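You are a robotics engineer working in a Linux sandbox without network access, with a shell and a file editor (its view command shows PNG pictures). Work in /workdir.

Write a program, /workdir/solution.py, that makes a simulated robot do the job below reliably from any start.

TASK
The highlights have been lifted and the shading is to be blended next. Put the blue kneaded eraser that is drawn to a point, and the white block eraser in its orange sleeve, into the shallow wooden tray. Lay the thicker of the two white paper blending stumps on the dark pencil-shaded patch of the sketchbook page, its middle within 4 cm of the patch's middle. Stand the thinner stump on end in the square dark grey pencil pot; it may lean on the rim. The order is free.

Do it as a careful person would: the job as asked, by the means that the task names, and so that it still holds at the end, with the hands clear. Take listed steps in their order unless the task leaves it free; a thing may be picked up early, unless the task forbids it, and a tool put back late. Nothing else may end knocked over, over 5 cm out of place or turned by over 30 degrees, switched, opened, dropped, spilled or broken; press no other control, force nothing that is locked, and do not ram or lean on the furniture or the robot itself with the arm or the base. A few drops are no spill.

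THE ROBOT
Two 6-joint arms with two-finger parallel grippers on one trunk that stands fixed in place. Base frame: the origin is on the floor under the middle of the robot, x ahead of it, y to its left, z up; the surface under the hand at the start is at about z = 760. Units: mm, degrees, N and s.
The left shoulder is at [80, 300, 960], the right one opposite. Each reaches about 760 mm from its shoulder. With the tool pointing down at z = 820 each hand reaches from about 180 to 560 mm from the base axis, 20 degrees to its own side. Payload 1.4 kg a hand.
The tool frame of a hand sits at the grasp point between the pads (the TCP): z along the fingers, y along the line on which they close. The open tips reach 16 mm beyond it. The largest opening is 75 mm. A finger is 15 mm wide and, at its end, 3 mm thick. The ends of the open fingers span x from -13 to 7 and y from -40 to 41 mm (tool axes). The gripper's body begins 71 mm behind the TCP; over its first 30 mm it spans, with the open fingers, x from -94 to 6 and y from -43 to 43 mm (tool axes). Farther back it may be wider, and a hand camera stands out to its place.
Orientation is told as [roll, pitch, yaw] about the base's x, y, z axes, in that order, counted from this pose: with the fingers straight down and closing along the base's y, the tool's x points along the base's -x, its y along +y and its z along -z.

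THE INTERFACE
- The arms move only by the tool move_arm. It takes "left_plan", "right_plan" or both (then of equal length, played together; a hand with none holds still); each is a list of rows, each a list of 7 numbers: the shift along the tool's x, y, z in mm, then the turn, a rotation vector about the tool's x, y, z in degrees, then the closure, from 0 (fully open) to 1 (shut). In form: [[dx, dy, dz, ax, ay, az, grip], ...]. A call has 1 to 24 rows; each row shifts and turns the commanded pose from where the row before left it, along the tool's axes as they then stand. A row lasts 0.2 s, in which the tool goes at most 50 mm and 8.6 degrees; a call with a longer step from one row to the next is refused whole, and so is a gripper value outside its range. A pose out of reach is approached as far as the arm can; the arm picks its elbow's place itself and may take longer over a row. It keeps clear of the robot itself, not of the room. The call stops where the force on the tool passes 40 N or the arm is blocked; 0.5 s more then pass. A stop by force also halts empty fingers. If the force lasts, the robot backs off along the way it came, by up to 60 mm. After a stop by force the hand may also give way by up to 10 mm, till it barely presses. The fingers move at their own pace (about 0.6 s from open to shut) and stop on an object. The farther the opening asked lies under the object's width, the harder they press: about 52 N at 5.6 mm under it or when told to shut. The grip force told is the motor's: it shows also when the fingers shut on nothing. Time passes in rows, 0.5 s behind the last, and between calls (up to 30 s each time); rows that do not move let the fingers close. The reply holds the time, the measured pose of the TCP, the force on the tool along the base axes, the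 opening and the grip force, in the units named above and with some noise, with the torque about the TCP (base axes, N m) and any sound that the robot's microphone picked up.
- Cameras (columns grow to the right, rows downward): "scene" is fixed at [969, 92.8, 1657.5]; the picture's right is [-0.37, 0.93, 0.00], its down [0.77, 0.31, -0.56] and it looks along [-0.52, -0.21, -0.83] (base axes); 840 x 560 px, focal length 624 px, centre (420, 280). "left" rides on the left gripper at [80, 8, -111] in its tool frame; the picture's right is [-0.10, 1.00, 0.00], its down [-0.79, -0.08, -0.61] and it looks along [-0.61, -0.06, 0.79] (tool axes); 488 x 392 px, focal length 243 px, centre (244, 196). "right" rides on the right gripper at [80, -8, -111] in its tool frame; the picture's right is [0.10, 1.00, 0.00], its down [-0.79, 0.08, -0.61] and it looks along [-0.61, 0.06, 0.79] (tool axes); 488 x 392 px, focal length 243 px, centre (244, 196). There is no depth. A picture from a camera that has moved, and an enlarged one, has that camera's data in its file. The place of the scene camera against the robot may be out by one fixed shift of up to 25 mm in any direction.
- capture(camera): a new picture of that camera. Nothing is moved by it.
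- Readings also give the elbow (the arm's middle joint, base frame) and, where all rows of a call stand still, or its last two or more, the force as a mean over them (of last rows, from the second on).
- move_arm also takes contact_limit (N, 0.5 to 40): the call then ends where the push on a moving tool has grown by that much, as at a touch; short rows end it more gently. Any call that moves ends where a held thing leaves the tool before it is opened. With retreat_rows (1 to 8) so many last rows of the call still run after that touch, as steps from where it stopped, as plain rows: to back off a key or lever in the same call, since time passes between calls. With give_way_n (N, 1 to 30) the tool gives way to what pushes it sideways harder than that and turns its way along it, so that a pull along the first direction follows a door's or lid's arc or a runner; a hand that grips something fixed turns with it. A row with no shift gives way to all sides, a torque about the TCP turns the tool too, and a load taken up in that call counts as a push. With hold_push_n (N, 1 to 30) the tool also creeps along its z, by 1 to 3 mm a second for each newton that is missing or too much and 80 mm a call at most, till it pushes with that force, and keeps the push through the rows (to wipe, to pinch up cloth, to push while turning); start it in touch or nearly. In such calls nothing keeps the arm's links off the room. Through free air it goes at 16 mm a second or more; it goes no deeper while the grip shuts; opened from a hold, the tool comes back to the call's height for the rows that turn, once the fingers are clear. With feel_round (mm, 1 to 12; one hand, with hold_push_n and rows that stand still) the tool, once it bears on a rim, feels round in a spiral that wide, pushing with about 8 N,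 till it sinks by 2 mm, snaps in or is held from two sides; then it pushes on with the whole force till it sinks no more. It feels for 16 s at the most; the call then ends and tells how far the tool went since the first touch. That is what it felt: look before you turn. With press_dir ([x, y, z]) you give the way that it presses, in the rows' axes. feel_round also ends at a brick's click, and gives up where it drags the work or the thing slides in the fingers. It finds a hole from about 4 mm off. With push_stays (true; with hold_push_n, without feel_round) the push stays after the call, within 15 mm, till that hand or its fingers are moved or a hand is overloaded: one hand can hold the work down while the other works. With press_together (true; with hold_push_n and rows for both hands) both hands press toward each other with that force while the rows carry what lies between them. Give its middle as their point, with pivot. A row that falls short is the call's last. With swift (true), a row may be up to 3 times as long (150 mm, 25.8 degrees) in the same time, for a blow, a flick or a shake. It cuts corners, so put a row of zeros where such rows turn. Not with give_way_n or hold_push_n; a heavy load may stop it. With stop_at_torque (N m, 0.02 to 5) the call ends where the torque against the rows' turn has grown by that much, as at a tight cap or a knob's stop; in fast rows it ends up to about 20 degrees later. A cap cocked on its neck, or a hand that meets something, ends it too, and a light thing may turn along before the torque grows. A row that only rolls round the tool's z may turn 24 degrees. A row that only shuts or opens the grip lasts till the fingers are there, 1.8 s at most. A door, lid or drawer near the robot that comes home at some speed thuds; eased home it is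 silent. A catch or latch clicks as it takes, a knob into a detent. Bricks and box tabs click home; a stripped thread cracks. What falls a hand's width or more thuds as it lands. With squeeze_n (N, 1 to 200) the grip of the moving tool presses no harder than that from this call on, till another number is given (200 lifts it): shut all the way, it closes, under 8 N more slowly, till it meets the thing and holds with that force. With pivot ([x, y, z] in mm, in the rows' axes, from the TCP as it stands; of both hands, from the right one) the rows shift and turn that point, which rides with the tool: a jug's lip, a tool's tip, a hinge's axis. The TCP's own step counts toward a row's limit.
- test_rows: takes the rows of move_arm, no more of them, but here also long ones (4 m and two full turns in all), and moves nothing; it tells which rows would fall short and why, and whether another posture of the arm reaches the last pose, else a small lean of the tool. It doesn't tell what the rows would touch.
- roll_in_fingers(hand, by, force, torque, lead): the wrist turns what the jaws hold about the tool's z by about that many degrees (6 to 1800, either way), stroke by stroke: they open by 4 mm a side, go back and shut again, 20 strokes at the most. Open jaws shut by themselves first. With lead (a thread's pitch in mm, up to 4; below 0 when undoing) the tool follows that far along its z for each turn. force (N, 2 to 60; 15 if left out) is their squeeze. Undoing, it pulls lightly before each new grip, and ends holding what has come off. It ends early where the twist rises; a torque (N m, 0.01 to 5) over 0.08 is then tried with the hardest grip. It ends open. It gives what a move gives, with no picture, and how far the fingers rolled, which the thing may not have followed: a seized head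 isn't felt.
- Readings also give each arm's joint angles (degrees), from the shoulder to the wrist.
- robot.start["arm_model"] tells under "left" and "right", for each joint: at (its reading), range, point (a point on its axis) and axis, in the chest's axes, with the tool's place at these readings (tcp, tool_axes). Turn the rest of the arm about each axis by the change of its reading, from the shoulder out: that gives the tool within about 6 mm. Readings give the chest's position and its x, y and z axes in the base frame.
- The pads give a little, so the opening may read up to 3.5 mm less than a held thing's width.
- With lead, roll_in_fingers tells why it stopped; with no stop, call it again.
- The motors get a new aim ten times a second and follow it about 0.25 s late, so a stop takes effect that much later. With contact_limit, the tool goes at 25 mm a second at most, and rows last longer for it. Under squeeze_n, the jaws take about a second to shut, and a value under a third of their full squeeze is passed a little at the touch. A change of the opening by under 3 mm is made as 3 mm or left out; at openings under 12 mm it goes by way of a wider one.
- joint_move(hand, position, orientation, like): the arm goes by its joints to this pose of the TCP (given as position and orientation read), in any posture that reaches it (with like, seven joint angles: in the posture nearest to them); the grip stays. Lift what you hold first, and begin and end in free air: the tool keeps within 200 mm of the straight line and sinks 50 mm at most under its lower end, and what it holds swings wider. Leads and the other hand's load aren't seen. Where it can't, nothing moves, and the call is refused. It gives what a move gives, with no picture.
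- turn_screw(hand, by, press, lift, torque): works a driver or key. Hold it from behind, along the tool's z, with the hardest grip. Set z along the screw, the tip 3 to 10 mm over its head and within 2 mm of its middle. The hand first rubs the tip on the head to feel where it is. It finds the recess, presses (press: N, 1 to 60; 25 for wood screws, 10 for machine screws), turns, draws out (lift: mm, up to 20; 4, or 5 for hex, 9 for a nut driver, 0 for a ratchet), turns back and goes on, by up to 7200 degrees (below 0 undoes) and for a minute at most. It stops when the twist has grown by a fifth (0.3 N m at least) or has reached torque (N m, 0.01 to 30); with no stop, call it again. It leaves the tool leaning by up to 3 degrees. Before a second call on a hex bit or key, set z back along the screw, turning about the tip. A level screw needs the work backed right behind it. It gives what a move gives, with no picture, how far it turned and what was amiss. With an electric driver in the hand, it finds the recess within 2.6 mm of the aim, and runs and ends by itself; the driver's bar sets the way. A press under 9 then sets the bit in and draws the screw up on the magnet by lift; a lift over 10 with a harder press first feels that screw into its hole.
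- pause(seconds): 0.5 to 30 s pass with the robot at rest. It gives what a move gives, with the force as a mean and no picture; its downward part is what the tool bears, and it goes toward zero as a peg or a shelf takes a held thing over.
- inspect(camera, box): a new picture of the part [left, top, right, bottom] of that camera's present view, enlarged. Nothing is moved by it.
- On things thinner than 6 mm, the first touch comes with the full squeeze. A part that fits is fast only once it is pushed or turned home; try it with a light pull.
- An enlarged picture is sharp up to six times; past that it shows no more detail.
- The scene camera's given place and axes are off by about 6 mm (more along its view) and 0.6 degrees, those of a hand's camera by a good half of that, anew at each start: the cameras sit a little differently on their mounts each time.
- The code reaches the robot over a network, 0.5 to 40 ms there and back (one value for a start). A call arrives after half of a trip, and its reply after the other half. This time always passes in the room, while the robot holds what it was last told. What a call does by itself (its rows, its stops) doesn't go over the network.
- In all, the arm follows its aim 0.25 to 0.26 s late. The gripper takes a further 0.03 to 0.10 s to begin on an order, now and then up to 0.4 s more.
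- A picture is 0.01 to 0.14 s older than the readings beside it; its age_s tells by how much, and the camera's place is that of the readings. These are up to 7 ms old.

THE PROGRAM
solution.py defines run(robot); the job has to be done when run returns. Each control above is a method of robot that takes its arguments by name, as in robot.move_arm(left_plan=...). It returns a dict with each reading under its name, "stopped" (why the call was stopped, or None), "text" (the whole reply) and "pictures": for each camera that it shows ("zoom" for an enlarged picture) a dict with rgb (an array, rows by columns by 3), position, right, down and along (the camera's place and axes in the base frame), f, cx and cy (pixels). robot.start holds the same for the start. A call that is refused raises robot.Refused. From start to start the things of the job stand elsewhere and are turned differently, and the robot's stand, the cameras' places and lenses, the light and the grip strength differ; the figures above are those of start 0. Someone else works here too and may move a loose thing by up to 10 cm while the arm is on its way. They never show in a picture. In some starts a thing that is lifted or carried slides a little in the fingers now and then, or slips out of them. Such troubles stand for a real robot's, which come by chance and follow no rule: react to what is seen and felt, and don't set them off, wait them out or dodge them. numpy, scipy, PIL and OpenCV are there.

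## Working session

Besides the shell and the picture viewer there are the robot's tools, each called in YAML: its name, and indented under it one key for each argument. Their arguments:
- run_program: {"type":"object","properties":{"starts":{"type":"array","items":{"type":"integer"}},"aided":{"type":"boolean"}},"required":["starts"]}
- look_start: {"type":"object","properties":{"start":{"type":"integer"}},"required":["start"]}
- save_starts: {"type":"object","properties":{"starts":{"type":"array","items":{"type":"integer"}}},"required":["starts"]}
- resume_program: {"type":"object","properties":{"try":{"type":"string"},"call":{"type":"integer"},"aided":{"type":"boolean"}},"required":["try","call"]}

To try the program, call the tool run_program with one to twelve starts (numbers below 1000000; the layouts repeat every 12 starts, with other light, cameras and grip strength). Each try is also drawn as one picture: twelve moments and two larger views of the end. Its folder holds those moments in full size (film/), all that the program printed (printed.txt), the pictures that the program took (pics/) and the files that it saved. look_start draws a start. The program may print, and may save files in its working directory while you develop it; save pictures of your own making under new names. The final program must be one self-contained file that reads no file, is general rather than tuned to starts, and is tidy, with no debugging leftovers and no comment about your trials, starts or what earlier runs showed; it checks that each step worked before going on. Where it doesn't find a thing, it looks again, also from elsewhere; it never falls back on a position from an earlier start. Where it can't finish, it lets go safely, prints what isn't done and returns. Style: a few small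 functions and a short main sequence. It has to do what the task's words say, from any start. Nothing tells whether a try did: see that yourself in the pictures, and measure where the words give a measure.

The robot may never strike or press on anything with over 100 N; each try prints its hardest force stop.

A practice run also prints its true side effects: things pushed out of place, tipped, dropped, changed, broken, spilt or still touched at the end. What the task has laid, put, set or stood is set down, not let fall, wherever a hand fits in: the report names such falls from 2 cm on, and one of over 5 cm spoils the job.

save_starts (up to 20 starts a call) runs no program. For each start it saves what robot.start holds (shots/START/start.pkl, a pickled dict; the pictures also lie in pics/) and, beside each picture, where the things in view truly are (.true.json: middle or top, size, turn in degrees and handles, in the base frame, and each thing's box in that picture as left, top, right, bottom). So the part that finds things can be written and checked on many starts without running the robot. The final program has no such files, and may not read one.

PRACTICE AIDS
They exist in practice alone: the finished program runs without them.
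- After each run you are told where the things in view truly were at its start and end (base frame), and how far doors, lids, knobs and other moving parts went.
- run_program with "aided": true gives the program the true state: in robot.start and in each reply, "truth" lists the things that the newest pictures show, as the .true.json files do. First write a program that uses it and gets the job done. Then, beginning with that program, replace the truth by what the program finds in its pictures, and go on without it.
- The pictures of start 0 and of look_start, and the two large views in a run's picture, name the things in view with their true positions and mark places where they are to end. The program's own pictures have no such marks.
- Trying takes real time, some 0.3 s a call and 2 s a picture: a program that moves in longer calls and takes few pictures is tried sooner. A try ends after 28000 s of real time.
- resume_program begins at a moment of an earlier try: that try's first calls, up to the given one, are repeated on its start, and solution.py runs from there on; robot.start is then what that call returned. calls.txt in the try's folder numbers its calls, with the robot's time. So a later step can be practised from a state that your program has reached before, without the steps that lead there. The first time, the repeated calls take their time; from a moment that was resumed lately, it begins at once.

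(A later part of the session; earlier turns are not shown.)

```bash
cd /workdir; cat parts/a_head.py parts/b_sight.py
```

```text
"""Tidy a drawing desk: both erasers into the tray, the thick blending stump onto
the shaded patch, the thin one upright into the pencil pot.

Things are found by fitting their known shapes to pictures: first in the scene
camera, then in the hand's camera as the hand comes near. Heights are found by
touch. Lengths are in mm and angles in degrees, in the base frame.
"""
from collections import namedtuple
from contextlib import suppress
from dataclasses import dataclass, replace
from itertools import product

import cv2
import numpy as np
from scipy.spatial import Delaunay
from scipy.spatial.transform import Rotation

TABLE = 760.0
FLOOR = TABLE + 3  # between the cloth and the page or the tray's bottom
DESK = np.array([500.0, 0.0, TABLE])  # the middle of what the arms can reach
UP = np.array([0.0, 0.0, 1.0])
TOOL_DOWN = np.diag([-1.0, 1.0, -1.0])

# Length, width and height of the things of the job.
SIZES = {
    "kneaded eraser": (46, 25, 17),
    "block eraser": (58, 22, 13),
    "thick stump": (145, 12, 12),
    "thin stump": (130, 8, 8),
    "tray": (190, 110, 18),
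    "pot": (78, 78, 98),
    "filled pot": (110, 110, 132),
    "patch": (195, 70, 5),
    "headphones": (190, 190, 85),
}
GOALS = {"kneaded eraser": "tray", "block eraser": "tray", "thick stump": "patch", "thin stump": "pot"}


class Setback(Exception):
    """A step did not work; the job goes on from a fresh look."""


@dataclass
class Thing:
    name: str
    xy: np.ndarray
    yaw: float
    score: float = 0.0
    floor: float = FLOOR  # the height of what it lies on

    @property
    def size(self):
        return SIZES[self.name]

    @property
    def axis(self):
        return heading(self.yaw)

    def at(self, z):
        return np.append(self.xy, z)

    def local(self, points):
        """Offsets of points from the middle, along and across the thing."""
        return (np.asarray(points)[..., :2] - self.xy) @ turn(UP * self.yaw)[:2, :2]

    def corners(self, bottom, top):
        half = np.array(self.size[:2]) / 2
        return np.array([self.at(z) + turn(UP * self.yaw) @ [*half * signs, 0]
                         for z in (bottom, top) for signs in product((-1, 1), repeat=2)])


def turn(vector):
    return Rotation.from_rotvec(vector, degrees=True).as_matrix()


def turn_vector(matrix):
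    return Rotation.from_matrix(matrix).as_rotvec(degrees=True)


def heading(yaw):
    return np.array([np.cos(np.radians(yaw)), np.sin(np.radians(yaw)), 0.0])


def norm(vector):
    return np.linalg.norm(vector, axis=-1)


def dot(a, b):
    return np.sum(a * b, axis=-1)


# ---------------------------------------------------------------- reading pictures

Colour = namedtuple("Colour", "light red blue")  # logarithms of blue, of red / green and of blue / red


class View:
    """A picture whose colours can be read at points of the room."""

    def __init__(self, picture, tint):
        self.origin = np.array(picture["position"], "f4")
        right, down, along = (np.array(picture[key]) for key in ("right", "down", "along"))
        self.lens = np.column_stack([picture["f"] * right + picture["cx"] * along,
                                     picture["f"] * down + picture["cy"] * along, along]).astype("f4")
        rgb = cv2.GaussianBlur(picture["rgb"].astype("f4"), (0, 0), 1)
        rgb = np.where(rgb > 250, (rgb / tint).max(-1, keepdims=True), rgb / tint)  # overexposed white stays white
        red, green, blue = cv2.split(np.log(rgb / np.percentile(rgb[..., 1], 90) + 0.025))
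        self.layers = np.array([blue, red - green, blue - red], "f4")
        self.layers[:, [0, -1], :] = self.layers[:, :, [0, -1]] = np.nan

    def pixels(self, points):
        rays = (points.astype("f4") - self.origin) @ self.lens
        return (rays[..., :2] / np.maximum(rays[..., 2:], 1)).astype("i4")

    def hide(self, corners):
        """Blank out a convex body and what lies behind it."""
        mask = cv2.fillConvexPoly(np.zeros(self.layers.shape[1:], "u1"), cv2.convexHull(self.pixels(corners)), 1)
        self.layers[:, cv2.dilate(mask, np.ones((7, 7))) > 0] = np.nan

    def colours(self, points):
        _, rows, columns = self.layers.shape
        column, row = np.moveaxis(self.pixels(points), -1, 0)
        index = row.clip(0, rows - 1) * columns + column.clip(0, columns - 1)
        return Colour(*self.layers.reshape(3, -1).take(index, 1))

    def prober(self, middles, axis, rounded):
        """A reader of colours at offsets (along, across, up) from each of the middles.

        For a rounded thing, across is taken square to the line of sight.
        """
        side = np.cross(self.origin - middles if rounded else UP, axis).reshape(-1, 1, 3)
        side, middles = (side / norm(side)[..., None]).astype("f4"), middles[:, None].astype("f4")

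        def probe(*offsets):
            along, across, up = (np.float32(o).reshape(-1, 1) for o in np.broadcast_arrays(*offsets))
            return self.colours(middles + np.float32(along * axis + up * UP) + across * side)

        return probe


def tint_of(picture):
    """The colour that white paper has in this light."""
    rgb = cv2.blur(picture["rgb"], (5, 5)).reshape(-1, 3).astype("f4")
    rgb = rgb[(rgb.min(1) > 0.6 * rgb.max(1)) & (rgb.max(1) < 250)]
    white = np.median(rgb[rgb.min(1) >= np.percentile(rgb.min(1), 85)], 0)
    return white / white[1]


def page_of(view):
    """Points well inside the clean white paper on the table."""
    points = square(DESK, 500, 6)
    colour, side = view.colours(points), int(np.sqrt(len(points)))
    white = (abs(colour.red) < 0.08) & (abs(colour.blue) < 0.15) & (colour.light > -0.5)
    white &= table_outline(view).find_simplex(points[:, :2]) >= 0
    return points[cv2.erode(white.reshape(side, side).astype("u1"), np.ones((5, 5))).ravel() > 0]


def casts_in(picture, page, tint):
    """By what factors the page differs from a tint, wherever a picture shows it neither hidden nor overexposed."""
    view = View(picture, tint)
    view.layers[:, picture["rgb"].max(-1) > 244] = np.nan
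    light, red, blue = view.colours(page)
    return np.exp(np.column_stack([red, 0 * red, red + blue]))[(abs(red) < 0.35) & (abs(blue) < 0.5) & (light > -0.6)]


def ramp(value, none, full):
    """Evidence that grows from 0 to 1 as the value goes from `none` to `full`."""
    return np.clip((value - none) / (full - none), 0, 1)


def within(value, low, high, soft):
    return ramp(np.minimum(value - low, high - value), -soft, soft)


def share(evidence, parts=1):
    """The mean of evidence, multiplied over its parts. What is out of sight counts for a little over half."""
    evidence = np.where(np.isnan(evidence), 0.65, evidence)
    return evidence.reshape(len(evidence), parts, -1).mean(-1).prod(-1)


def grey(colour):
    return within(colour.red, -0.15, 0.22, 0.05) * within(colour.blue, -0.55, 0.25, 0.1)


def pale(colour):
    return grey(colour) * ramp(colour.light, -1.8, -1.4) * ramp(colour.red + colour.blue, 0.14, 0.06)


def dark(colour):
    return within(colour.red, -0.2, 0.3, 0.05) * within(colour.blue, -0.85, 0.3, 0.1) * ramp(colour.light, -0.4, -0.8)


def teal(colour):
    return within(colour.red, -0.42, -0.14, 0.04) * within(colour.blue, 0.07, 0.55, 0.04)


def cream(colour):
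    return within(colour.red, 0.03, 0.26, 0.04) * within(colour.blue, -0.55, 0, 0.05)


def wood(colour, glare=0.0):
    return within(colour.red, 0.16 - glare / 3, 0.48, 0.04) * within(colour.blue, -1.15, glare - 0.42, 0.08)


def lime(colour):
    return ramp(colour.red, 0, -0.1) * ramp(colour.blue, -0.5, -0.8)


def cloth(colour):
    return ramp(colour.blue, -1.0, -1.2)


# ---------------------------------------------------------------- how the things look

def oval(length, width, count=20):
    angles = np.linspace(0, 2 * np.pi, count, endpoint=False) - np.pi / 4
    return length / 2 * np.cos(angles), width / 2 * np.sin(angles)


def frame(length, width, count=24):
    along, across = oval(2, 2, count)
    reach = np.maximum(abs(along), abs(across))
    return length / 2 * along / reach, width / 2 * across / reach


def ridge(probe, along, width, up):
    """Evidence of a pale rod: lighter than the shade along its sides, and of another tint than what lies beside it."""
    core, evidence, shaded = probe(along, 0, up), 1, 0
    for side in (-1, 1):
        flank, rim, halo, beside = (probe(along, side * (width / 2 + out), up) for out in (-2, 1, 3, 5))
        shade, tint = core.light - np.minimum(rim.light, halo.light), beside.blue - core.blue
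        lighter, tinted = ramp(shade, 0.03, 0.13), np.maximum(ramp(tint, 0, 0.04), ramp(tint, -0.02, -0.12))
        evidence = evidence * grey(flank) * (0.8 * np.maximum(lighter, tinted) + 0.2 * np.minimum(lighter, tinted))
        shaded = np.maximum(shaded, ramp(shade, 0.06, 0.16))
    return evidence * shaded * pale(core)


def stump_likeness(probe, length, width, height):
    """A pale rod that ends in slim, darker tips."""
    def slim(along):
        core, sides = probe(along, 0, height / 2), [probe(along, across, height / 2) for across in (-8, 8)]
        return grey(core) * np.minimum(*[np.maximum(ramp(side.light - core.light, 0.02, 0.12),
                                                    ramp(core.blue - side.blue, 0.15, 0.4)) for side in sides])

    ends = np.repeat([-1, 1], 2)
    shaft = ridge(probe, np.linspace(-1, 1, 14) * (length / 2 - 1.6 * width), width, height / 2)
    neck, tip, beyond = (ends * (length / 2 + np.tile(out, 2)) for out in ((-24, -30), (-4, -7), (6, 12)))
    necks, tips = probe(neck, 0, height / 2), probe(tip, 0, height / 2)
    darker = 0.6 * grey(tips) * ramp(necks.light - tips.light, 0.05, 0.3)
    return (share(shaft, 2) * (0.35 + 0.65 * share(np.maximum(slim(tip), darker)))
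            * (0.5 + 0.5 * share(1 - np.maximum(slim(beyond), ridge(probe, beyond, width, height / 2)))))


def kneaded_likeness(probe, length, width, height):
    """A teal drop whose point lies along its axis. Fingers may have pressed it narrower."""
    def drop(length, width):
        along, across = oval(length, width)
        return probe(along, across * (1 - 0.7 * along / length), height / 2)

    core, inside, outside = drop(length - 11, 7), drop(length - 11, width - 11), drop(length + 13, width + 13)
    strength = share(within(core.red, -0.38, -0.19, 0.03))
    return share(teal(core), 4) * (0.6 + 0.4 * share(teal(inside))) * share(1 - teal(outside), 2) * (0.6 + 0.4 * strength)


def block_likeness(probe, length, width, height):
    """A white end, an orange sleeve with light lettering, and a white strip. Glare may turn the sleeve grey."""
    end = probe(np.tile([12, 25], 4), np.repeat([-7.5, -3, 3, 7.5], 2), height)
    around = probe(np.tile([17, 34], 4), [-17, -8, -14, -3, 14, 3, 17, 8], height)
    along = np.linspace(-21, 4, 7)
    sleeve, beside = (probe(np.tile(along, 2), np.repeat([-across, across], 7), height) for across in (7.5, 19))
    orange = (ramp(sleeve.red - end.red.mean(-1, keepdims=True), 0.04, 0.12) * ramp(sleeve.red, 0.75, 0.65)
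              * ramp(end.blue.mean(-1, keepdims=True) - sleeve.blue, 0.0, 0.15))
    glaring = 0.9 * grey(sleeve) * np.maximum(cloth(beside), wood(beside))
    letters = probe(along, 0, height).light.mean(-1) - sleeve.light.reshape(-1, 2, 7).mean(-1).max(-1)
    strip = grey(probe(-27.5, [-7, 0, 7], height))
    return (share(pale(end)) ** 2 * share(np.fmax(orange, glaring), 2) * (0.5 + 0.5 * share(ramp(letters, 0.03, 0.13)))
            * (0.6 + 0.4 * share(strip)) * (0.4 + 0.6 * share(ramp(end.light - around.light, 0.05, 0.4))))


def tray_likeness(probe, length, width, height):
    """Wood that ends on all four sides, with no cloth showing inside."""
    def ring(out):
        return probe(*frame(length + out, width + out, 32), height)

    rim = np.nan_to_num(np.fmax(wood(ring(-6), 0.1), wood(ring(-20), 0.1)), nan=0.9)
    outside = np.nan_to_num(1 - wood(ring(15)), nan=0.8)
    inside = np.nan_to_num(1 - cloth(ring(-42)), nan=1)
    return np.sqrt(share(rim * outside * inside, 4) * share(np.fmax(wood(ring(-42), 0.2), wood(ring(-80), 0.2))))


def pot_likeness(probe, length, width, height):
    """A dark grey box with a darker hollow, among things of other colours."""
    rim, hollow = probe(*frame(length - 3, width - 3), height), probe(*frame(length - 16, width - 16), height)
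    base = probe(*frame(length - 10, width - 10), 4)
    outside = sum(share(1 - dark(probe(*frame(length + 14, width + 14), up))) for up in (0, height))
    return (share(dark(rim)) * share(dark(base)) * share(dark(hollow))
            * share(ramp(rim.light - hollow.light, 0.03, 0.15)) * np.minimum(1, np.sqrt(outside)))


def patch_likeness(probe, length, width, height):
    """A dark half oval on the light page, whose straight side, on its left, is the page's edge."""
    angles, left = np.radians(np.linspace(8, 172, 21)), 0.38 * width
    inside, outside = (probe((length / 2 + out) * np.cos(angles),
                             left - np.minimum((width + 10 + out) * np.sin(angles), width + out), height)
                       for out in (-7, 6))
    along = np.linspace(-0.4, 0.4, 9) * length
    straight, edge, beyond = (probe(along, left + out, height) for out in (-7, 7, 22))
    return (share(grey(inside) * pale(outside) * ramp(outside.light - inside.light, 0.1, 0.4), 3)
            * share(grey(straight)) * (0.4 + 0.6 * share(1 - grey(edge))) * (0.3 + 0.7 * share(1 - pale(beyond))))


def headphones_likeness(probe, length, width, height):
    along, across = np.meshgrid(*[np.linspace(-55, 55, 9)] * 2)
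    return ramp(np.nan_to_num(lime(probe(along, across, height / 2))).mean(-1), 0, 0.3)


def cream_rod(probe, along):
    """Evidence of the thin stump in the air, where the cloth's glow tints it."""
    core = probe(along, 0, 0)
    evidence = cream(core)
    for side in (-1, 1):
        flank, beside = probe(along, 2 * side, 0), probe(along, 7 * side, 0)
        contrast = np.maximum((core.light - beside.light) / 3, abs(core.blue - beside.blue))
        evidence = evidence * ramp(core.light - flank.light, 0.5, 0.25) * ramp(contrast, 0.04, 0.12)
    return evidence


def foot_likeness(probe):
    """A shaft that begins a little way from the point, which is too slim and dim to count."""
    shaft = np.linspace(15, 81, 12)
    blends_in = 0.5 * np.min([cream(probe(shaft, across, 0)) for across in (-7, 0, 7)], 0)
    return (share(np.maximum(cream_rod(probe, shaft), blends_in), 3) * share(ramp(probe(shaft, 0, 0).light, -2.4, -0.6))
            * (0.2 + 0.8 * share(1 - cream_rod(probe, [7, 3, -1, -5]))))


def point_likeness(probe):
    """The outline of a shaft that tapers to a point, against whatever lies behind it."""
    def contrast(a, b):
        return ramp(np.maximum(abs(a.light - b.light) / 3, abs(a.blue - b.blue)), 0.04, 0.12)

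    along = np.array([5, 7, 9, 11, 13, 16, 20, 24, 28, 32])
    core, outside = probe(along, 0, 0), np.minimum(4, (along - 2) / 3) + 1.5
    edges = sum(contrast(core, probe(along, side * outside, 0)) for side in (-1, 1)) / 2
    ends = contrast(probe(9, 0, 0), probe([1, -1, -3], 0, 0))
    return share(edges * np.maximum(grey(core), cream(core)), 2) * (0.3 + 0.7 * share(ends))


def stump_middle(probe, length, width, height):
    core, ring = probe(0, 0, height / 2), probe(*oval(width + 3, width + 3, 8), height / 2)
    return pale(core) * ramp(core.light - ring.light, 0.08, 0.16)


# For each thing: its likeness, the least score that counts, a quick test for its middle,
# the step of the search, and the turn after which it looks the same.
Look = namedtuple("Look", "likeness least sieve spacing period")
LOOKS = {
    "kneaded eraser": Look(kneaded_likeness, 0.75, lambda probe, *size: teal(probe(0, 0, 8)), 3, 360),
    "block eraser": Look(block_likeness, 0.68, lambda probe, *size: pale(probe(*oval(36, 36), 13)), 3.5, 360),
    "thick stump": Look(stump_likeness, 0.6, stump_middle, 3, 180),
    "thin stump": Look(stump_likeness, 0.55, stump_middle, 2.5, 180),
    "tray": Look(tray_likeness, 0.53, lambda probe, *size: wood(probe(*oval(80, 80), 4), 0.2), 7, 180),
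    "pot": Look(pot_likeness, 0.45, lambda probe, *size: dark(probe(0, 0, 50)), 6, 90),
    "patch": Look(patch_likeness, 0.36, lambda probe, *size: grey(probe(*oval(50, 50), 5)), 9, 360),
    "headphones": Look(headphones_likeness, 0.4, lambda probe, *size: lime(probe(*oval(70, 70), 40)), 16, 1),
}


def square(middle, reach, spacing):
    offsets = np.arange(-int(reach / spacing), int(reach / spacing) + 1) * spacing
    return middle + np.stack(np.meshgrid(offsets, offsets, 0), -1).reshape(-1, 3)


def table_outline(view):
    """The outline round the table's cloth, drawn out to the far side, where the picture may end early."""
    points = square(DESK, 800, 4)
    side = int(np.sqrt(len(points)))
    seen = np.nan_to_num(cloth(view.colours(points))).reshape(side, side) > 0.5
    seen = cv2.morphologyEx(cv2.medianBlur(seen.astype("u1"), 3), cv2.MORPH_OPEN, np.ones((7, 7)))
    points = points[cv2.dilate(seen, np.ones((5, 5))).ravel() > 0, :2]
    return Delaunay(cv2.convexHull(np.vstack([points, points + [400, 0]]).astype("f4"))[:, 0])


def best_fits(view, name, middles, yaws):
    scores = np.array([LOOKS[name].likeness(view.prober(middles, heading(yaw), "stump" in name), *SIZES[name]) for yaw in yaws])
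    return scores.max(0), yaws[scores.argmax(0)]


def find(view, name, middle, reach, count=1, outline=None, yaw=None):
    """The places near a point on a level surface that look most like the thing, the best first."""
    _, _, sieve, spacing, period = LOOKS[name]
    length, width, height = SIZES[name]
    turn_step = min(15, 208 * spacing / length)
    middles = square(middle, reach, spacing)
    if outline is not None:
        middles = middles[outline.find_simplex(middles[:, :2]) >= 0]
    middles = middles[(sieve(view.prober(middles, heading(0), False), *SIZES[name]) > 0.3).any(-1)]
    if not len(middles):
        return []
    yaws = np.arange(0, period, turn_step) if yaw is None else yaw + np.arange(-4, 5) * min(turn_step, 5)
    scores, yaws = best_fits(view, name, middles, yaws)
    found = []
    for _ in range(count + 2):
        best = scores.argmax()
        near = square(middles[best], max(8, 1.5 * spacing), spacing / 4)
        fine, fine_yaws = best_fits(view, name, near, yaws[best] + np.linspace(-1, 1, 9) * turn_step)
        top = fine >= 0.97 * fine.max()
        found.append(Thing(name, near[top, :2].mean(0), fine_yaws[top].mean(), fine.max(), middle[2]))
        scores[(abs(found[-1].local(middles)) < [length / 2 + 20, width / 2 + 8]).all(-1)] = 0
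    return sorted(found, key=lambda thing: -thing.score)[:count]


def sight(view, thing, reach, lenience=1.0, aligned=False):
    """The thing as a view shows it near where it is thought to be (if `aligned`, turned much as thought), or None."""
    found = find(view, thing.name, thing.at(thing.floor), reach, yaw=thing.yaw if aligned else None)
    return turned_like(found[0], thing) if found and found[0].score > LOOKS[thing.name].least * lenience else None


def turned_like(seen, known):
    """The sighting with that of its equal-looking turns which is nearest to the known one."""
    period = LOOKS[seen.name].period
    return replace(seen, yaw=known.yaw + (seen.yaw - known.yaw + period / 2) % period - period / 2)


def recognise(view, known):
    """The thing close to its known place. A hand's camera is not quite where it is read, so the height is fitted too."""
    def belief(seen):
        return seen.score * np.exp(-((seen.floor - FLOOR) / 40) ** 2 - (norm(seen.xy - known.xy) / 70) ** 2)

    fits = [sight(view, replace(known, floor=FLOOR + lift), 45, 0.7, True) for lift in range(-24, 25, 8)]
    return max(filter(None, fits), key=belief, default=None)


def foot_error(view, foot, axis):
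    """How far, across the line of sight, a held stump's lower end is from where it is reckoned to be."""
    line = (foot - view.origin) / norm(foot - view.origin)
    feet, axes = square(foot, 60, 2), turn(np.outer(np.arange(-28, 29, 4), line)) @ axis
    scores = np.array([foot_likeness(view.prober(feet, tilted, True)) for tilted in axes])
    scores *= 1 - 0.5 * (norm(feet - foot) / 70) ** 2
    if scores.max() < 0.3:
        return None
    rough, axis = feet[scores.max(0).argmax()], axes[scores.max(1).argmax()]
    side = np.cross(line, axis) / norm(np.cross(line, axis))
    points = np.array([rough + along * axis + across * side for along in range(-34, 7) for across in np.linspace(-4, 4, 17)])
    scores = point_likeness(view.prober(points, axis, True))
    error = points[scores >= 0.95 * scores.max()].mean(0) - foot
    return error - dot(error, line) * line


def pot_is_filled(view, pot):
    """Whether a piece of a stump shows in the pot's mouth or over its rim."""
    def in_mouth(probe):
        core, sides = probe([-4, 0, 4], 0, 0), [probe([-4, 0, 4], across, 0) for across in (-8, 8)]
        return share(grey(core) * ramp(core.light - np.maximum(sides[0].light, sides[1].light), 0.3, 0.6))

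    def over_rim(probe):
        along = np.linspace(2, 20, 7)
        return share(cream_rod(probe, along) * ramp(probe(along, 0, 0).light, -2.6, -2.2))

    spots = square(pot.at(TABLE + pot.size[2]), 55, 1.5)
    inset = pot.size[0] / 2 - abs(pot.local(spots)).max(-1)
    leans = [turn(heading(yaw) * 18) @ UP for yaw in range(0, 360, 30)]
    return (max(in_mouth(view.prober(spots[inset > 9], heading(yaw), True)).max() for yaw in range(0, 180, 15)) > 0.8
            or max(over_rim(view.prober(spots[(inset > 2) & (inset < 12)], lean, True)).max() for lean in leans) > 0.8)
```

```bash
cd /workdir; cat parts/c_arm.py parts/d_plan.py parts/e_hand.py
```

```text
# ---------------------------------------------------------------- the arm's geometry

ARM_FOOT = np.array([60.0, 300.0, 960.0])  # of the left arm; the right one mirrors it
SHOULDER, UPPER_ARM, FOREARM, WRIST = 20.0, 263.9, 252.3, 73.9
FOREARM_KINK = 13.8
TCP_FROM_WRIST = np.array([44.0, 0.0, 166.5])
JOINT_LOW = np.array([-110.0, -60.0, 28.0, -88.0, 2.0, -118.0])
JOINT_HIGH = np.array([110.0, 118.0, 165.0, 88.0, 178.0, 118.0])
TRUNK_FRONT, TRUNK_TOP = 145.0, 860.0
MIRROR = {"left": np.array([1, 1, 1]), "right": np.array([1, -1, 1])}
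FINGERTIP = np.array([-2.0, 0.0, 16.0])


def joints_for(side, position, axes):
    """The six joint angles for tool poses (arrays of them, too); NaN out of reach."""
    x, z = axes[..., 0] * MIRROR[side], axes[..., 2] * MIRROR[side]
    wrist = (position - axes @ TCP_FROM_WRIST) * MIRROR[side] - ARM_FOOT
    radius = norm(wrist[..., :2])
    out = wrist * [1, 1, 0] / radius[..., None]
    swing = np.arcsin(np.clip(dot(z, np.cross(UP, out)), -1, 1))
    pitch = np.arctan2(dot(z, out), z[..., 2]) % (2 * np.pi)
    hinge = np.sin(pitch)[..., None] * UP - np.cos(pitch)[..., None] * out
    roll = np.arctan2(dot(x, np.cross(z, hinge)), -dot(x, hinge))
    r, h = radius - SHOULDER - WRIST * np.sin(pitch), wrist[..., 2] - WRIST * np.cos(pitch)
    cosine = (r * r + h * h - UPPER_ARM**2 - FOREARM**2) / (2 * UPPER_ARM * FOREARM)
    bend = np.arccos(np.where(abs(cosine) <= 1, cosine, np.nan))
    lift = np.arctan2(r, h) - np.arctan2(FOREARM * np.sin(bend), UPPER_ARM + FOREARM * np.cos(bend))
    angles = [-np.arctan2(out[..., 1], out[..., 0]), lift, bend, pitch - lift - bend, swing, roll]
    return np.degrees(np.stack(angles, -1)) + [0, 0, FOREARM_KINK, -FOREARM_KINK, 90, 0]


def pose_for(side, joints):
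    """The tool's position and axes at six joint angles."""
    out = heading(-joints[0])
    slopes = np.radians(np.cumsum(joints[1:4]) - [0, FOREARM_KINK, 0])
    upper, fore, link = (np.sin(s) * out + np.cos(s) * UP for s in slopes)
    hinge = np.cross(link, np.cross(UP, out))
    z = turn(hinge * (joints[4] - 90)) @ link
    x = turn(-z * joints[5]) @ -hinge
    wrist = ARM_FOOT + SHOULDER * out + UPPER_ARM * upper + FOREARM * fore + WRIST * link
    x, z, wrist = x * MIRROR[side], z * MIRROR[side], wrist * MIRROR[side]
    axes = np.column_stack([x, np.cross(z, x), z])
    return wrist + axes @ TCP_FROM_WRIST, axes


def joint_room(side, position, axes):
    """Degrees left to the nearest joint limit, where 1.5 mm of reach count as one; negative where there are none."""
    joints = joints_for(side, position, axes)
    span, longest = ((UPPER_ARM + FOREARM) * np.cos(np.radians(elbow - FOREARM_KINK) / 2)
                     for elbow in (joints[..., 2], JOINT_LOW[2]))
    room = np.minimum(joints - JOINT_LOW, JOINT_HIGH - joints).min(-1)
    return np.nan_to_num(np.minimum(room, (longest - span) / 1.5), nan=-99)


def above(side, position, axes, height):
    """Straight above a pose where the arm reaches that, else back towards its shoulder as well."""
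    inward = (ARM_FOOT * MIRROR[side] - position) * [1, 1, 0]
    options = [position + height * (UP + slant * inward / norm(inward)) for slant in (0.0, 0.3, 0.6, 1.0)]
    return next((option for option in options if joint_room(side, option, axes) > -2), options[-1])


def reachable(side, position, axes, leeway):
    """The position, moved by as little of the leeway, either way, as the arm needs to get there."""
    options = position + np.outer(sorted(np.linspace(-1, 1, 31), key=abs), leeway)
    return options[np.argmax(joint_room(side, options, axes[None]) > 0)]


def hull(gap):
    """Points on the outside of the hand in tool axes: (fingers, everything behind them)."""
    fingers = [(x, s * (gap / 2 + 3 + 0.25 * (16 - z)), z)
               for z, back in ((16, -9), (0, -25), (-16, -42), (-33, -60))
               for x in np.linspace(back, 5, 3) for s in (-1, 1)]
    wide = max(45, gap / 2 + 25)
    body = list(product(np.linspace(-94, 6, 5), (-wide, 0, wide), (-52, -90)))
    wrist = list(product((-76, -44, -12), (-32, 32), (-125, -165, -200)))
    camera = list(product((45, 70, 96), (-20, 20), (-110, -135)))
    return np.array(fingers), np.array(body + wrist + camera, float)


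def silhouette(gap):
    """The corners, in tool axes, of what the hand hides from its own camera: two fingers and the body."""
    finger = ((5, 16, 2), (-9, 16, 2), (5, -30, 13), (-60, -33, 8), (5, -52, 24), (-90, -52, 24))
    fingers = [[(x, side * (gap / 2 + out), z) for x, z, thickness in finger for out in (0, thickness)] for side in (-1, 1)]
    return [np.array(part) for part in (*fingers, list(product((-94, 6), (-50, 50), (-55, -100))))]


def distance_to(thing, points):
    """How far points lie from a thing; of the tray only the rim counts."""
    beyond = abs(thing.local(points)) - np.array(thing.size[:2]) / 2
    aside = norm(np.maximum(beyond, 0)) + np.minimum(beyond.max(-1), 0)
    aside = abs(aside) if thing.name == "tray" else aside
    above = points[..., 2] - TABLE - thing.size[2]
    return np.hypot(np.maximum(aside, 0), np.maximum(above, 0)) + np.minimum(np.maximum(aside, above), 0)


def crowding(room):
    """A cost for the room, in mm, that is left to the nearest obstacle."""
    return 3 * np.clip(1 - room / 30, 0, 1) ** 2


def strain(side, position, axes, gap, obstacles):
    """A cost for tool poses that grows near joint limits, obstacles and the trunk."""
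    fingers, body = (position[..., None, :] + part @ np.swapaxes(axes, -1, -2) for part in hull(gap))
    off_trunk = np.maximum(body[..., 0] - TRUNK_FRONT, body[..., 2] - TRUNK_TOP)
    room = np.minimum(body[..., 2] - TABLE - 15, off_trunk - 10).min(-1)
    for thing in obstacles:
        room = np.minimum(room, distance_to(thing, body).min(-1))
        room = np.minimum(room, distance_to(thing, fingers).min(-1) + 6)
    slack = joint_room(side, position, axes)
    cost = crowding(room) + 2 * np.clip(1 - slack / 20, 0, 1) ** 2
    return np.where((room > 4) & (slack > 3), cost, np.inf)


# ---------------------------------------------------------------- choosing how to grip and set down

GRIP_SHIFTS = {"kneaded eraser": (0,), "block eraser": (0, -10, 10),
               "thick stump": (0, -20, 20, -38, 38, -50, 50), "thin stump": (0, -20, 20, -48, 48)}
SPARE_GAP = 24.0  # the fingers come down this much wider than the thing
LOOK_HEIGHT = 105.0
CARRY_HEIGHT = 50.0
POT_APPROACH = 154.0  # the stump's foot starts this far above the pot's floor

# Where a thing may be set down, and a line of sight (point, direction) that the hand is to leave free on its way there.
Places = namedtuple("Places", "middles frames costs sightline", defaults=[None])


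@dataclass
class Grip:
    """A way to take a lying thing from above, closing across it."""
    side: str
    shift: float  # of the pads along the thing, from its middle
    flip: float   # 0: the camera is on the side that the thing's axis points to; 180: opposite
    lean: float   # along the thing, fingertips away from the camera
    roll: float   # about the thing

    def pose(self, thing):
        """The tool's pose with the pads beside the thing and the lower fingertip on the floor."""
        axes = (turn(UP * (thing.yaw + self.flip + 180)) @ turn([self.roll, 0, 0])
                @ turn([0, -self.lean, 0]) @ TOOL_DOWN)
        tip_height = 7 * abs(axes[2, 0]) + (thing.size[1] + SPARE_GAP) / 2 * abs(axes[2, 1])
        middle = thing.at(thing.floor + thing.size[2] / 2) + self.shift * thing.axis
        tips = middle + axes[:, 2] * (tip_height - thing.size[2] / 2) / axes[2, 2]
        return tips - axes @ FINGERTIP, axes

    def look_pose(self, thing):
        """A pose above, from which the hand's camera sees the whole thing."""
        position, axes = replace(self, shift=self.shift / 3).pose(thing)
        back = -axes[:, 2] if self.lean > 0 else UP
        return position + LOOK_HEIGHT * back, axes


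def held_at(position, axes, thing):
    """A lying thing's middle and axes, told in the frame of the tool that grips it."""
    return (thing.at(thing.floor + thing.size[2] / 2) - position) @ axes, axes.T @ turn(UP * thing.yaw)


def lying_places(thing, spots, obstacles):
    """Places for a thing that lies at one of the spots (xy, yaw, cost)."""
    xy, yaws, costs = map(np.array, zip(*spots))
    middles = np.column_stack([xy, np.full(len(xy), FLOOR + thing.size[2] / 2)])
    frames = turn(np.outer(yaws, UP))
    points = middles[:, None] + np.linspace(-0.5, 0.5, 7)[:, None] * thing.size[0] * frames[:, None, :, 0]
    return Places(middles, frames, costs + sum(crowding(distance_to(other, points).min(-1)) for other in obstacles))


def goal_places(thing, goal, obstacles):
    """Places on the patch's middle or in either half of the tray, best along it."""
    alongs, askew = ((0,), 2.0) if goal.name == "patch" else ((-38, 38), 0.3)
    return lying_places(thing, [(goal.xy + along * goal.axis[:2], goal.yaw + spin, askew * np.sin(np.radians(spin)) ** 2)
                                for along, spin in product(alongs, range(0, 360, 15))], obstacles)


def standing_places(thing, pot, eye):
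    """Places for a stump on either end in the pot's middle, leaning to a corner and not seen end on by the scene camera."""
    foot, places = pot.at(FLOOR + POT_APPROACH), []
    line = (eye - foot) / norm(eye - foot)
    for corner, (tilt, cost) in product(pot.yaw + np.arange(45, 360, 90), ((12, 0.0), (16, 0.8))):
        lean = turn(heading(corner + 90) * tilt)
        cost += 1.5 * ramp(norm(np.cross(line, lean @ UP)), 0.4, 0.1)
        places += [(pot.at(FLOOR) + lean @ UP * thing.size[0] / 2, lean @ turn(UP * spin) @ turn([0, end, 0]), cost)
                   for end, spin in product((90, -90), range(0, 360, 10))]
    return Places(*map(np.array, zip(*places)), (foot, line))


def best_place(side, held, places, rise, obstacles, like=None):
    """The cheapest tool pose that puts the held thing in one of the places: (cost, position, axes)."""
    middles, frames, costs, sightline = places
    axes = frames @ held[1].T
    positions = middles - axes @ held[0]
    able = joint_room(side, positions, axes) > 3
    if able.any():
        positions, axes = positions[able], axes[able]
        costs = (costs[able] + strain(side, positions, axes, 30, obstacles)
                 + 0.5 * strain(side, positions + rise * UP, axes, 30, obstacles))
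        if sightline:
            body = (positions + rise * UP - sightline[0])[:, None] + hull(30)[1] @ np.swapaxes(axes, -1, -2)
            costs += 1.2 * ramp(norm(np.cross(body, sightline[1])).min(-1), 45, 15)
        if like is not None:
            costs += norm(turn_vector(like.T @ axes)) / 300
        best = np.argmin(costs)
        if np.isfinite(costs[best]):
            return costs[best], positions[best], axes[best]
    return np.inf, None, None


def choose_grip(thing, places, rise, obstacles, failed=(), anywhere=False):
    """The grip, of either hand, that best serves taking the thing and setting it down: (cost, grip).

    Grips like those that have failed cost more. With `anywhere`, the thing counts as lying wherever it is easy to take.
    """
    leans = (0, 10, -10, 20, 30, 40, 46) + ((-18, -25) if thing.name == "thin stump" else ())
    gap = thing.size[1] + SPARE_GAP
    ranked = []
    for values in product(MIRROR, GRIP_SHIFTS[thing.name], (0, 180), leans, (0, -6, 6, -12, 12)):
        grip = Grip(*values)
        cost = (grip.lean / 30) ** 2 + (grip.roll / 7) ** 2 + (grip.shift / 45) ** 2
        cost += 0.5 * sum((other.side, other.flip, other.lean) == (grip.side, grip.flip, grip.lean) for other in failed)
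        if not anywhere:
            position, axes = grip.pose(thing)
            stations = np.array([position, position + CARRY_HEIGHT * UP, grip.look_pose(thing)[0]])
            cost += strain(grip.side, stations, axes[None], gap, obstacles) @ [1, 0.25, 0.25]
        ranked.append((cost, grip))
    best_cost, best = np.inf, None
    for cost, grip in sorted(ranked, key=lambda entry: entry[0]):
        if cost >= best_cost:
            break
        cost += best_place(grip.side, held_at(*grip.pose(thing), thing), places, rise, obstacles)[0]
        if cost < best_cost:
            best_cost, best = cost, grip
    return best_cost, best


# ---------------------------------------------------------------- moving a hand

OPEN_GAP = 75.0
FRICTION_LAG = np.array([0.12, 0.6, 0.25, 0.25, 0.15, 0.2])  # degrees that each joint trails its aim
TOUCH_RANGE = 32.0  # how far from the reckoned height a surface may be felt
PARK_JOINTS = np.array([-66.0, 20.0, 80.0, 70.0, 90.0, 0.0])

Load = namedtuple("Load", "held points source")  # how a thing sits in the hand, and the pose that took it


class Hand:
    """One arm. Its joints are soft, so it keeps the commanded pose (aim) beside the one it reads."""

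    def __init__(self, robot, side, page, tint):
        self.robot, self.side, self.page, self.tint = robot, side, page, tint
        self.casts = casts_in(robot.start["pictures"][side], page, tint)
        self.closure = 0.0
        self.load = None
        self.note(robot.start)
        self.aim = self.position, self.axes

    def note(self, reply):
        self.position = np.array(reply[f"{self.side}_position"])
        angles = reply[f"{self.side}_orientation"]
        self.axes = Rotation.from_euler("xyz", angles, degrees=True).as_matrix() @ TOOL_DOWN
        self.joints = np.delete(reply[f"{self.side}_joint angles"], 2)
        self.gap = reply[f"{self.side}_finger_gap"]

    def view(self):
        """A new picture without the fingers, its colours set by all that this camera has shown of the page."""
        picture = self.robot.capture(camera=self.side)["pictures"][self.side]
        self.casts = np.vstack([self.casts, casts_in(picture, self.page, self.tint)])
        view = View(picture, self.tint * (np.median(self.casts, 0) if len(self.casts) > 150 else 1))
        for part in silhouette(self.gap):
            view.hide(self.position + part @ self.axes.T)
        return view

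    def play(self, rows, **options):
        for first in range(0, len(rows), 24):
            plan = [[*map(float, row), self.closure] for row in rows[first:first + 24]]
            try:
                reply = self.robot.move_arm(**{f"{self.side}_plan": plan}, **options)
            except self.robot.Refused as refusal:
                reply = {**self.robot.pause(seconds=0.5), "stopped": str(refusal)}
            self.note(reply)
            if trouble := reply["stopped"] or (self.load and self.gap < 2 and "it slipped from the fingers"):
                self.aim = self.position, self.axes
                if not (self.closure < 1 and "left the tool" in trouble):  # loose fingers lose a thing as it lands
                    raise Setback(trouble)

    def follow(self, poses, stride=30.0):
        """Go through the poses in straight lines, by at most `stride` mm a row."""
        rows = []
        for position, axes in poses:
            shift, spin = position - self.aim[0], turn_vector(self.aim[1].T @ axes)
            count = int(max(1, np.ceil(norm(shift) / stride), np.ceil(norm(spin) / 8)))
            rows += [[*shift @ self.aim[1] @ turn(spin * i / count) / count, *spin / count] for i in range(count)]
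            self.aim = position, axes
        self.play(rows)

    def set_gap(self, gap, **options):
        self.closure = float(np.clip(1 - gap / OPEN_GAP, 0, 1))
        self.play([np.zeros(6)] * 4, **options)

    def shut(self):
        """Close till the fingers stand still, which takes a while with a light squeeze."""
        gap = np.inf
        while gap - self.gap > 1:
            gap = self.gap
            self.set_gap(0)

    def travel(self, position, axes, obstacles=()):
        """Swing to a pose by the joints, high when empty and low over the table when laden."""
        start, goal = self.joints, joints_for(self.side, position, axes)
        if np.isnan(goal).any():
            raise Setback("a pose is out of reach")
        points = np.vstack([*hull(self.gap), *(self.load.points if self.load else ())])
        lowest = TABLE + (40 if self.load else 150)
        margins = [(other, 45 if other.size[2] > 50 else 20) for other in obstacles]
        poses = []
        for joints in np.linspace(start, goal, 2 + int(abs(goal - start).max() / 4)):
            for _ in range(90):
                pose = pose_for(self.side, joints)
                placed = pose[0] + points @ pose[1].T
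                if placed[:, 2].min() > lowest and all(distance_to(o, placed).min() > margin for o, margin in margins):
                    break
                joints[1] -= 0.5
            poses.append(pose)
        self.follow(poses + [(position, axes)], 45.0)

    def reach(self, position, axes, stride=10.0):
        """Go to a pose close by, leading each joint by what its friction holds it back."""
        goal, lead = joints_for(self.side, position, axes), joints_for(self.side, *self.aim) - self.joints
        if np.isnan(goal).any():
            raise Setback("a pose is out of reach")
        way = np.sign(goal - self.joints) * (abs(goal - self.joints) > 0.1)
        lead = np.nan_to_num(lead)
        lead = np.where(way == 0, lead, way * np.maximum(way * lead, FRICTION_LAG))
        self.follow([pose_for(self.side, goal + lead)], stride)

    def lower_to(self, position, axes):
        """Come down to a pose in free air, the last bit in a move of its own."""
        if self.position[2] > position[2] + 15 or norm((position - self.position)[:2]) > 4:
            self.reach(position + 8 * UP, axes)
        self.reach(position, axes)

    def touch_down(self, position, axes):
        """Sink towards a pose, and past it if need be, till the hand stops following; then stop pressing."""
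        step = max(3.5, norm((position - ARM_FOOT * MIRROR[self.side])[:2]) / 100)  # stretched out, the arm has more play
        heights = [self.position[2]]
        while len(heights) < 3 or heights[-3] - heights[-1] > 0.4 * step:
            if heights[-1] < position[2] - TOUCH_RANGE:
                raise Setback("the hand felt nothing under it")
            self.reach(np.append(position[:2], heights[-1] - step), axes)
            heights.append(self.position[2])
        lead = np.nan_to_num(joints_for(self.side, *self.aim) - self.joints)
        self.follow([pose_for(self.side, self.joints + np.clip(lead, -FRICTION_LAG, FRICTION_LAG))])
        if heights[-1] > position[2] + TOUCH_RANGE:
            raise Setback("the hand met something on its way down")

    def touch_along(self, position, axes, ray, onward=0.0, leeway=0.0):
        """Touch down at a pose that is known only to lie along a camera's ray; returns how far it was out.

        The height that is felt tells where on the ray it is. The hand ends there, shifted by `onward`,
        and by some of the `leeway` where the arm is too short.
        """
        self.touch_down(reachable(self.side, position, axes, leeway), axes)
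        error = ray * (self.position[2] - position[2]) / ray[2]
        position = reachable(self.side, position + error + onward, axes, leeway)
        if norm(position - self.position) > 6:
            self.rise(10)
            self.lower_to(position + 8 * UP, axes)
            self.touch_down(position, axes)
        return error

    def rise(self, height):
        self.reach(above(self.side, self.position, self.axes, height), self.axes)

    def let_go(self, lift=0.0):
        """Open slowly, so that nothing is flicked or rolled, and lift the hand clear: by `lift` as soon as the grip is loose."""
        self.load, gap = None, self.gap
        self.set_gap(gap + 8)
        if lift:
            self.rise(lift)
        self.set_gap(max(gap, 6) + 21)
        self.rise(110)

    def set_down(self, position, axes, obstacles):
        self.travel(position + CARRY_HEIGHT * UP, axes, obstacles)
        self.lower_to(position + 28 * UP, axes)
        if self.gap > 14:  # at the touch, shut fingers would bite into putty; narrow openings cannot be held
            self.closure = 1 - self.gap / OPEN_GAP
        self.touch_down(position, axes)
        self.let_go()

    def park(self):
        self.closure = 0.0
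        if abs(self.joints - PARK_JOINTS).max() > 8:
            self.travel(*pose_for(self.side, PARK_JOINTS))
```

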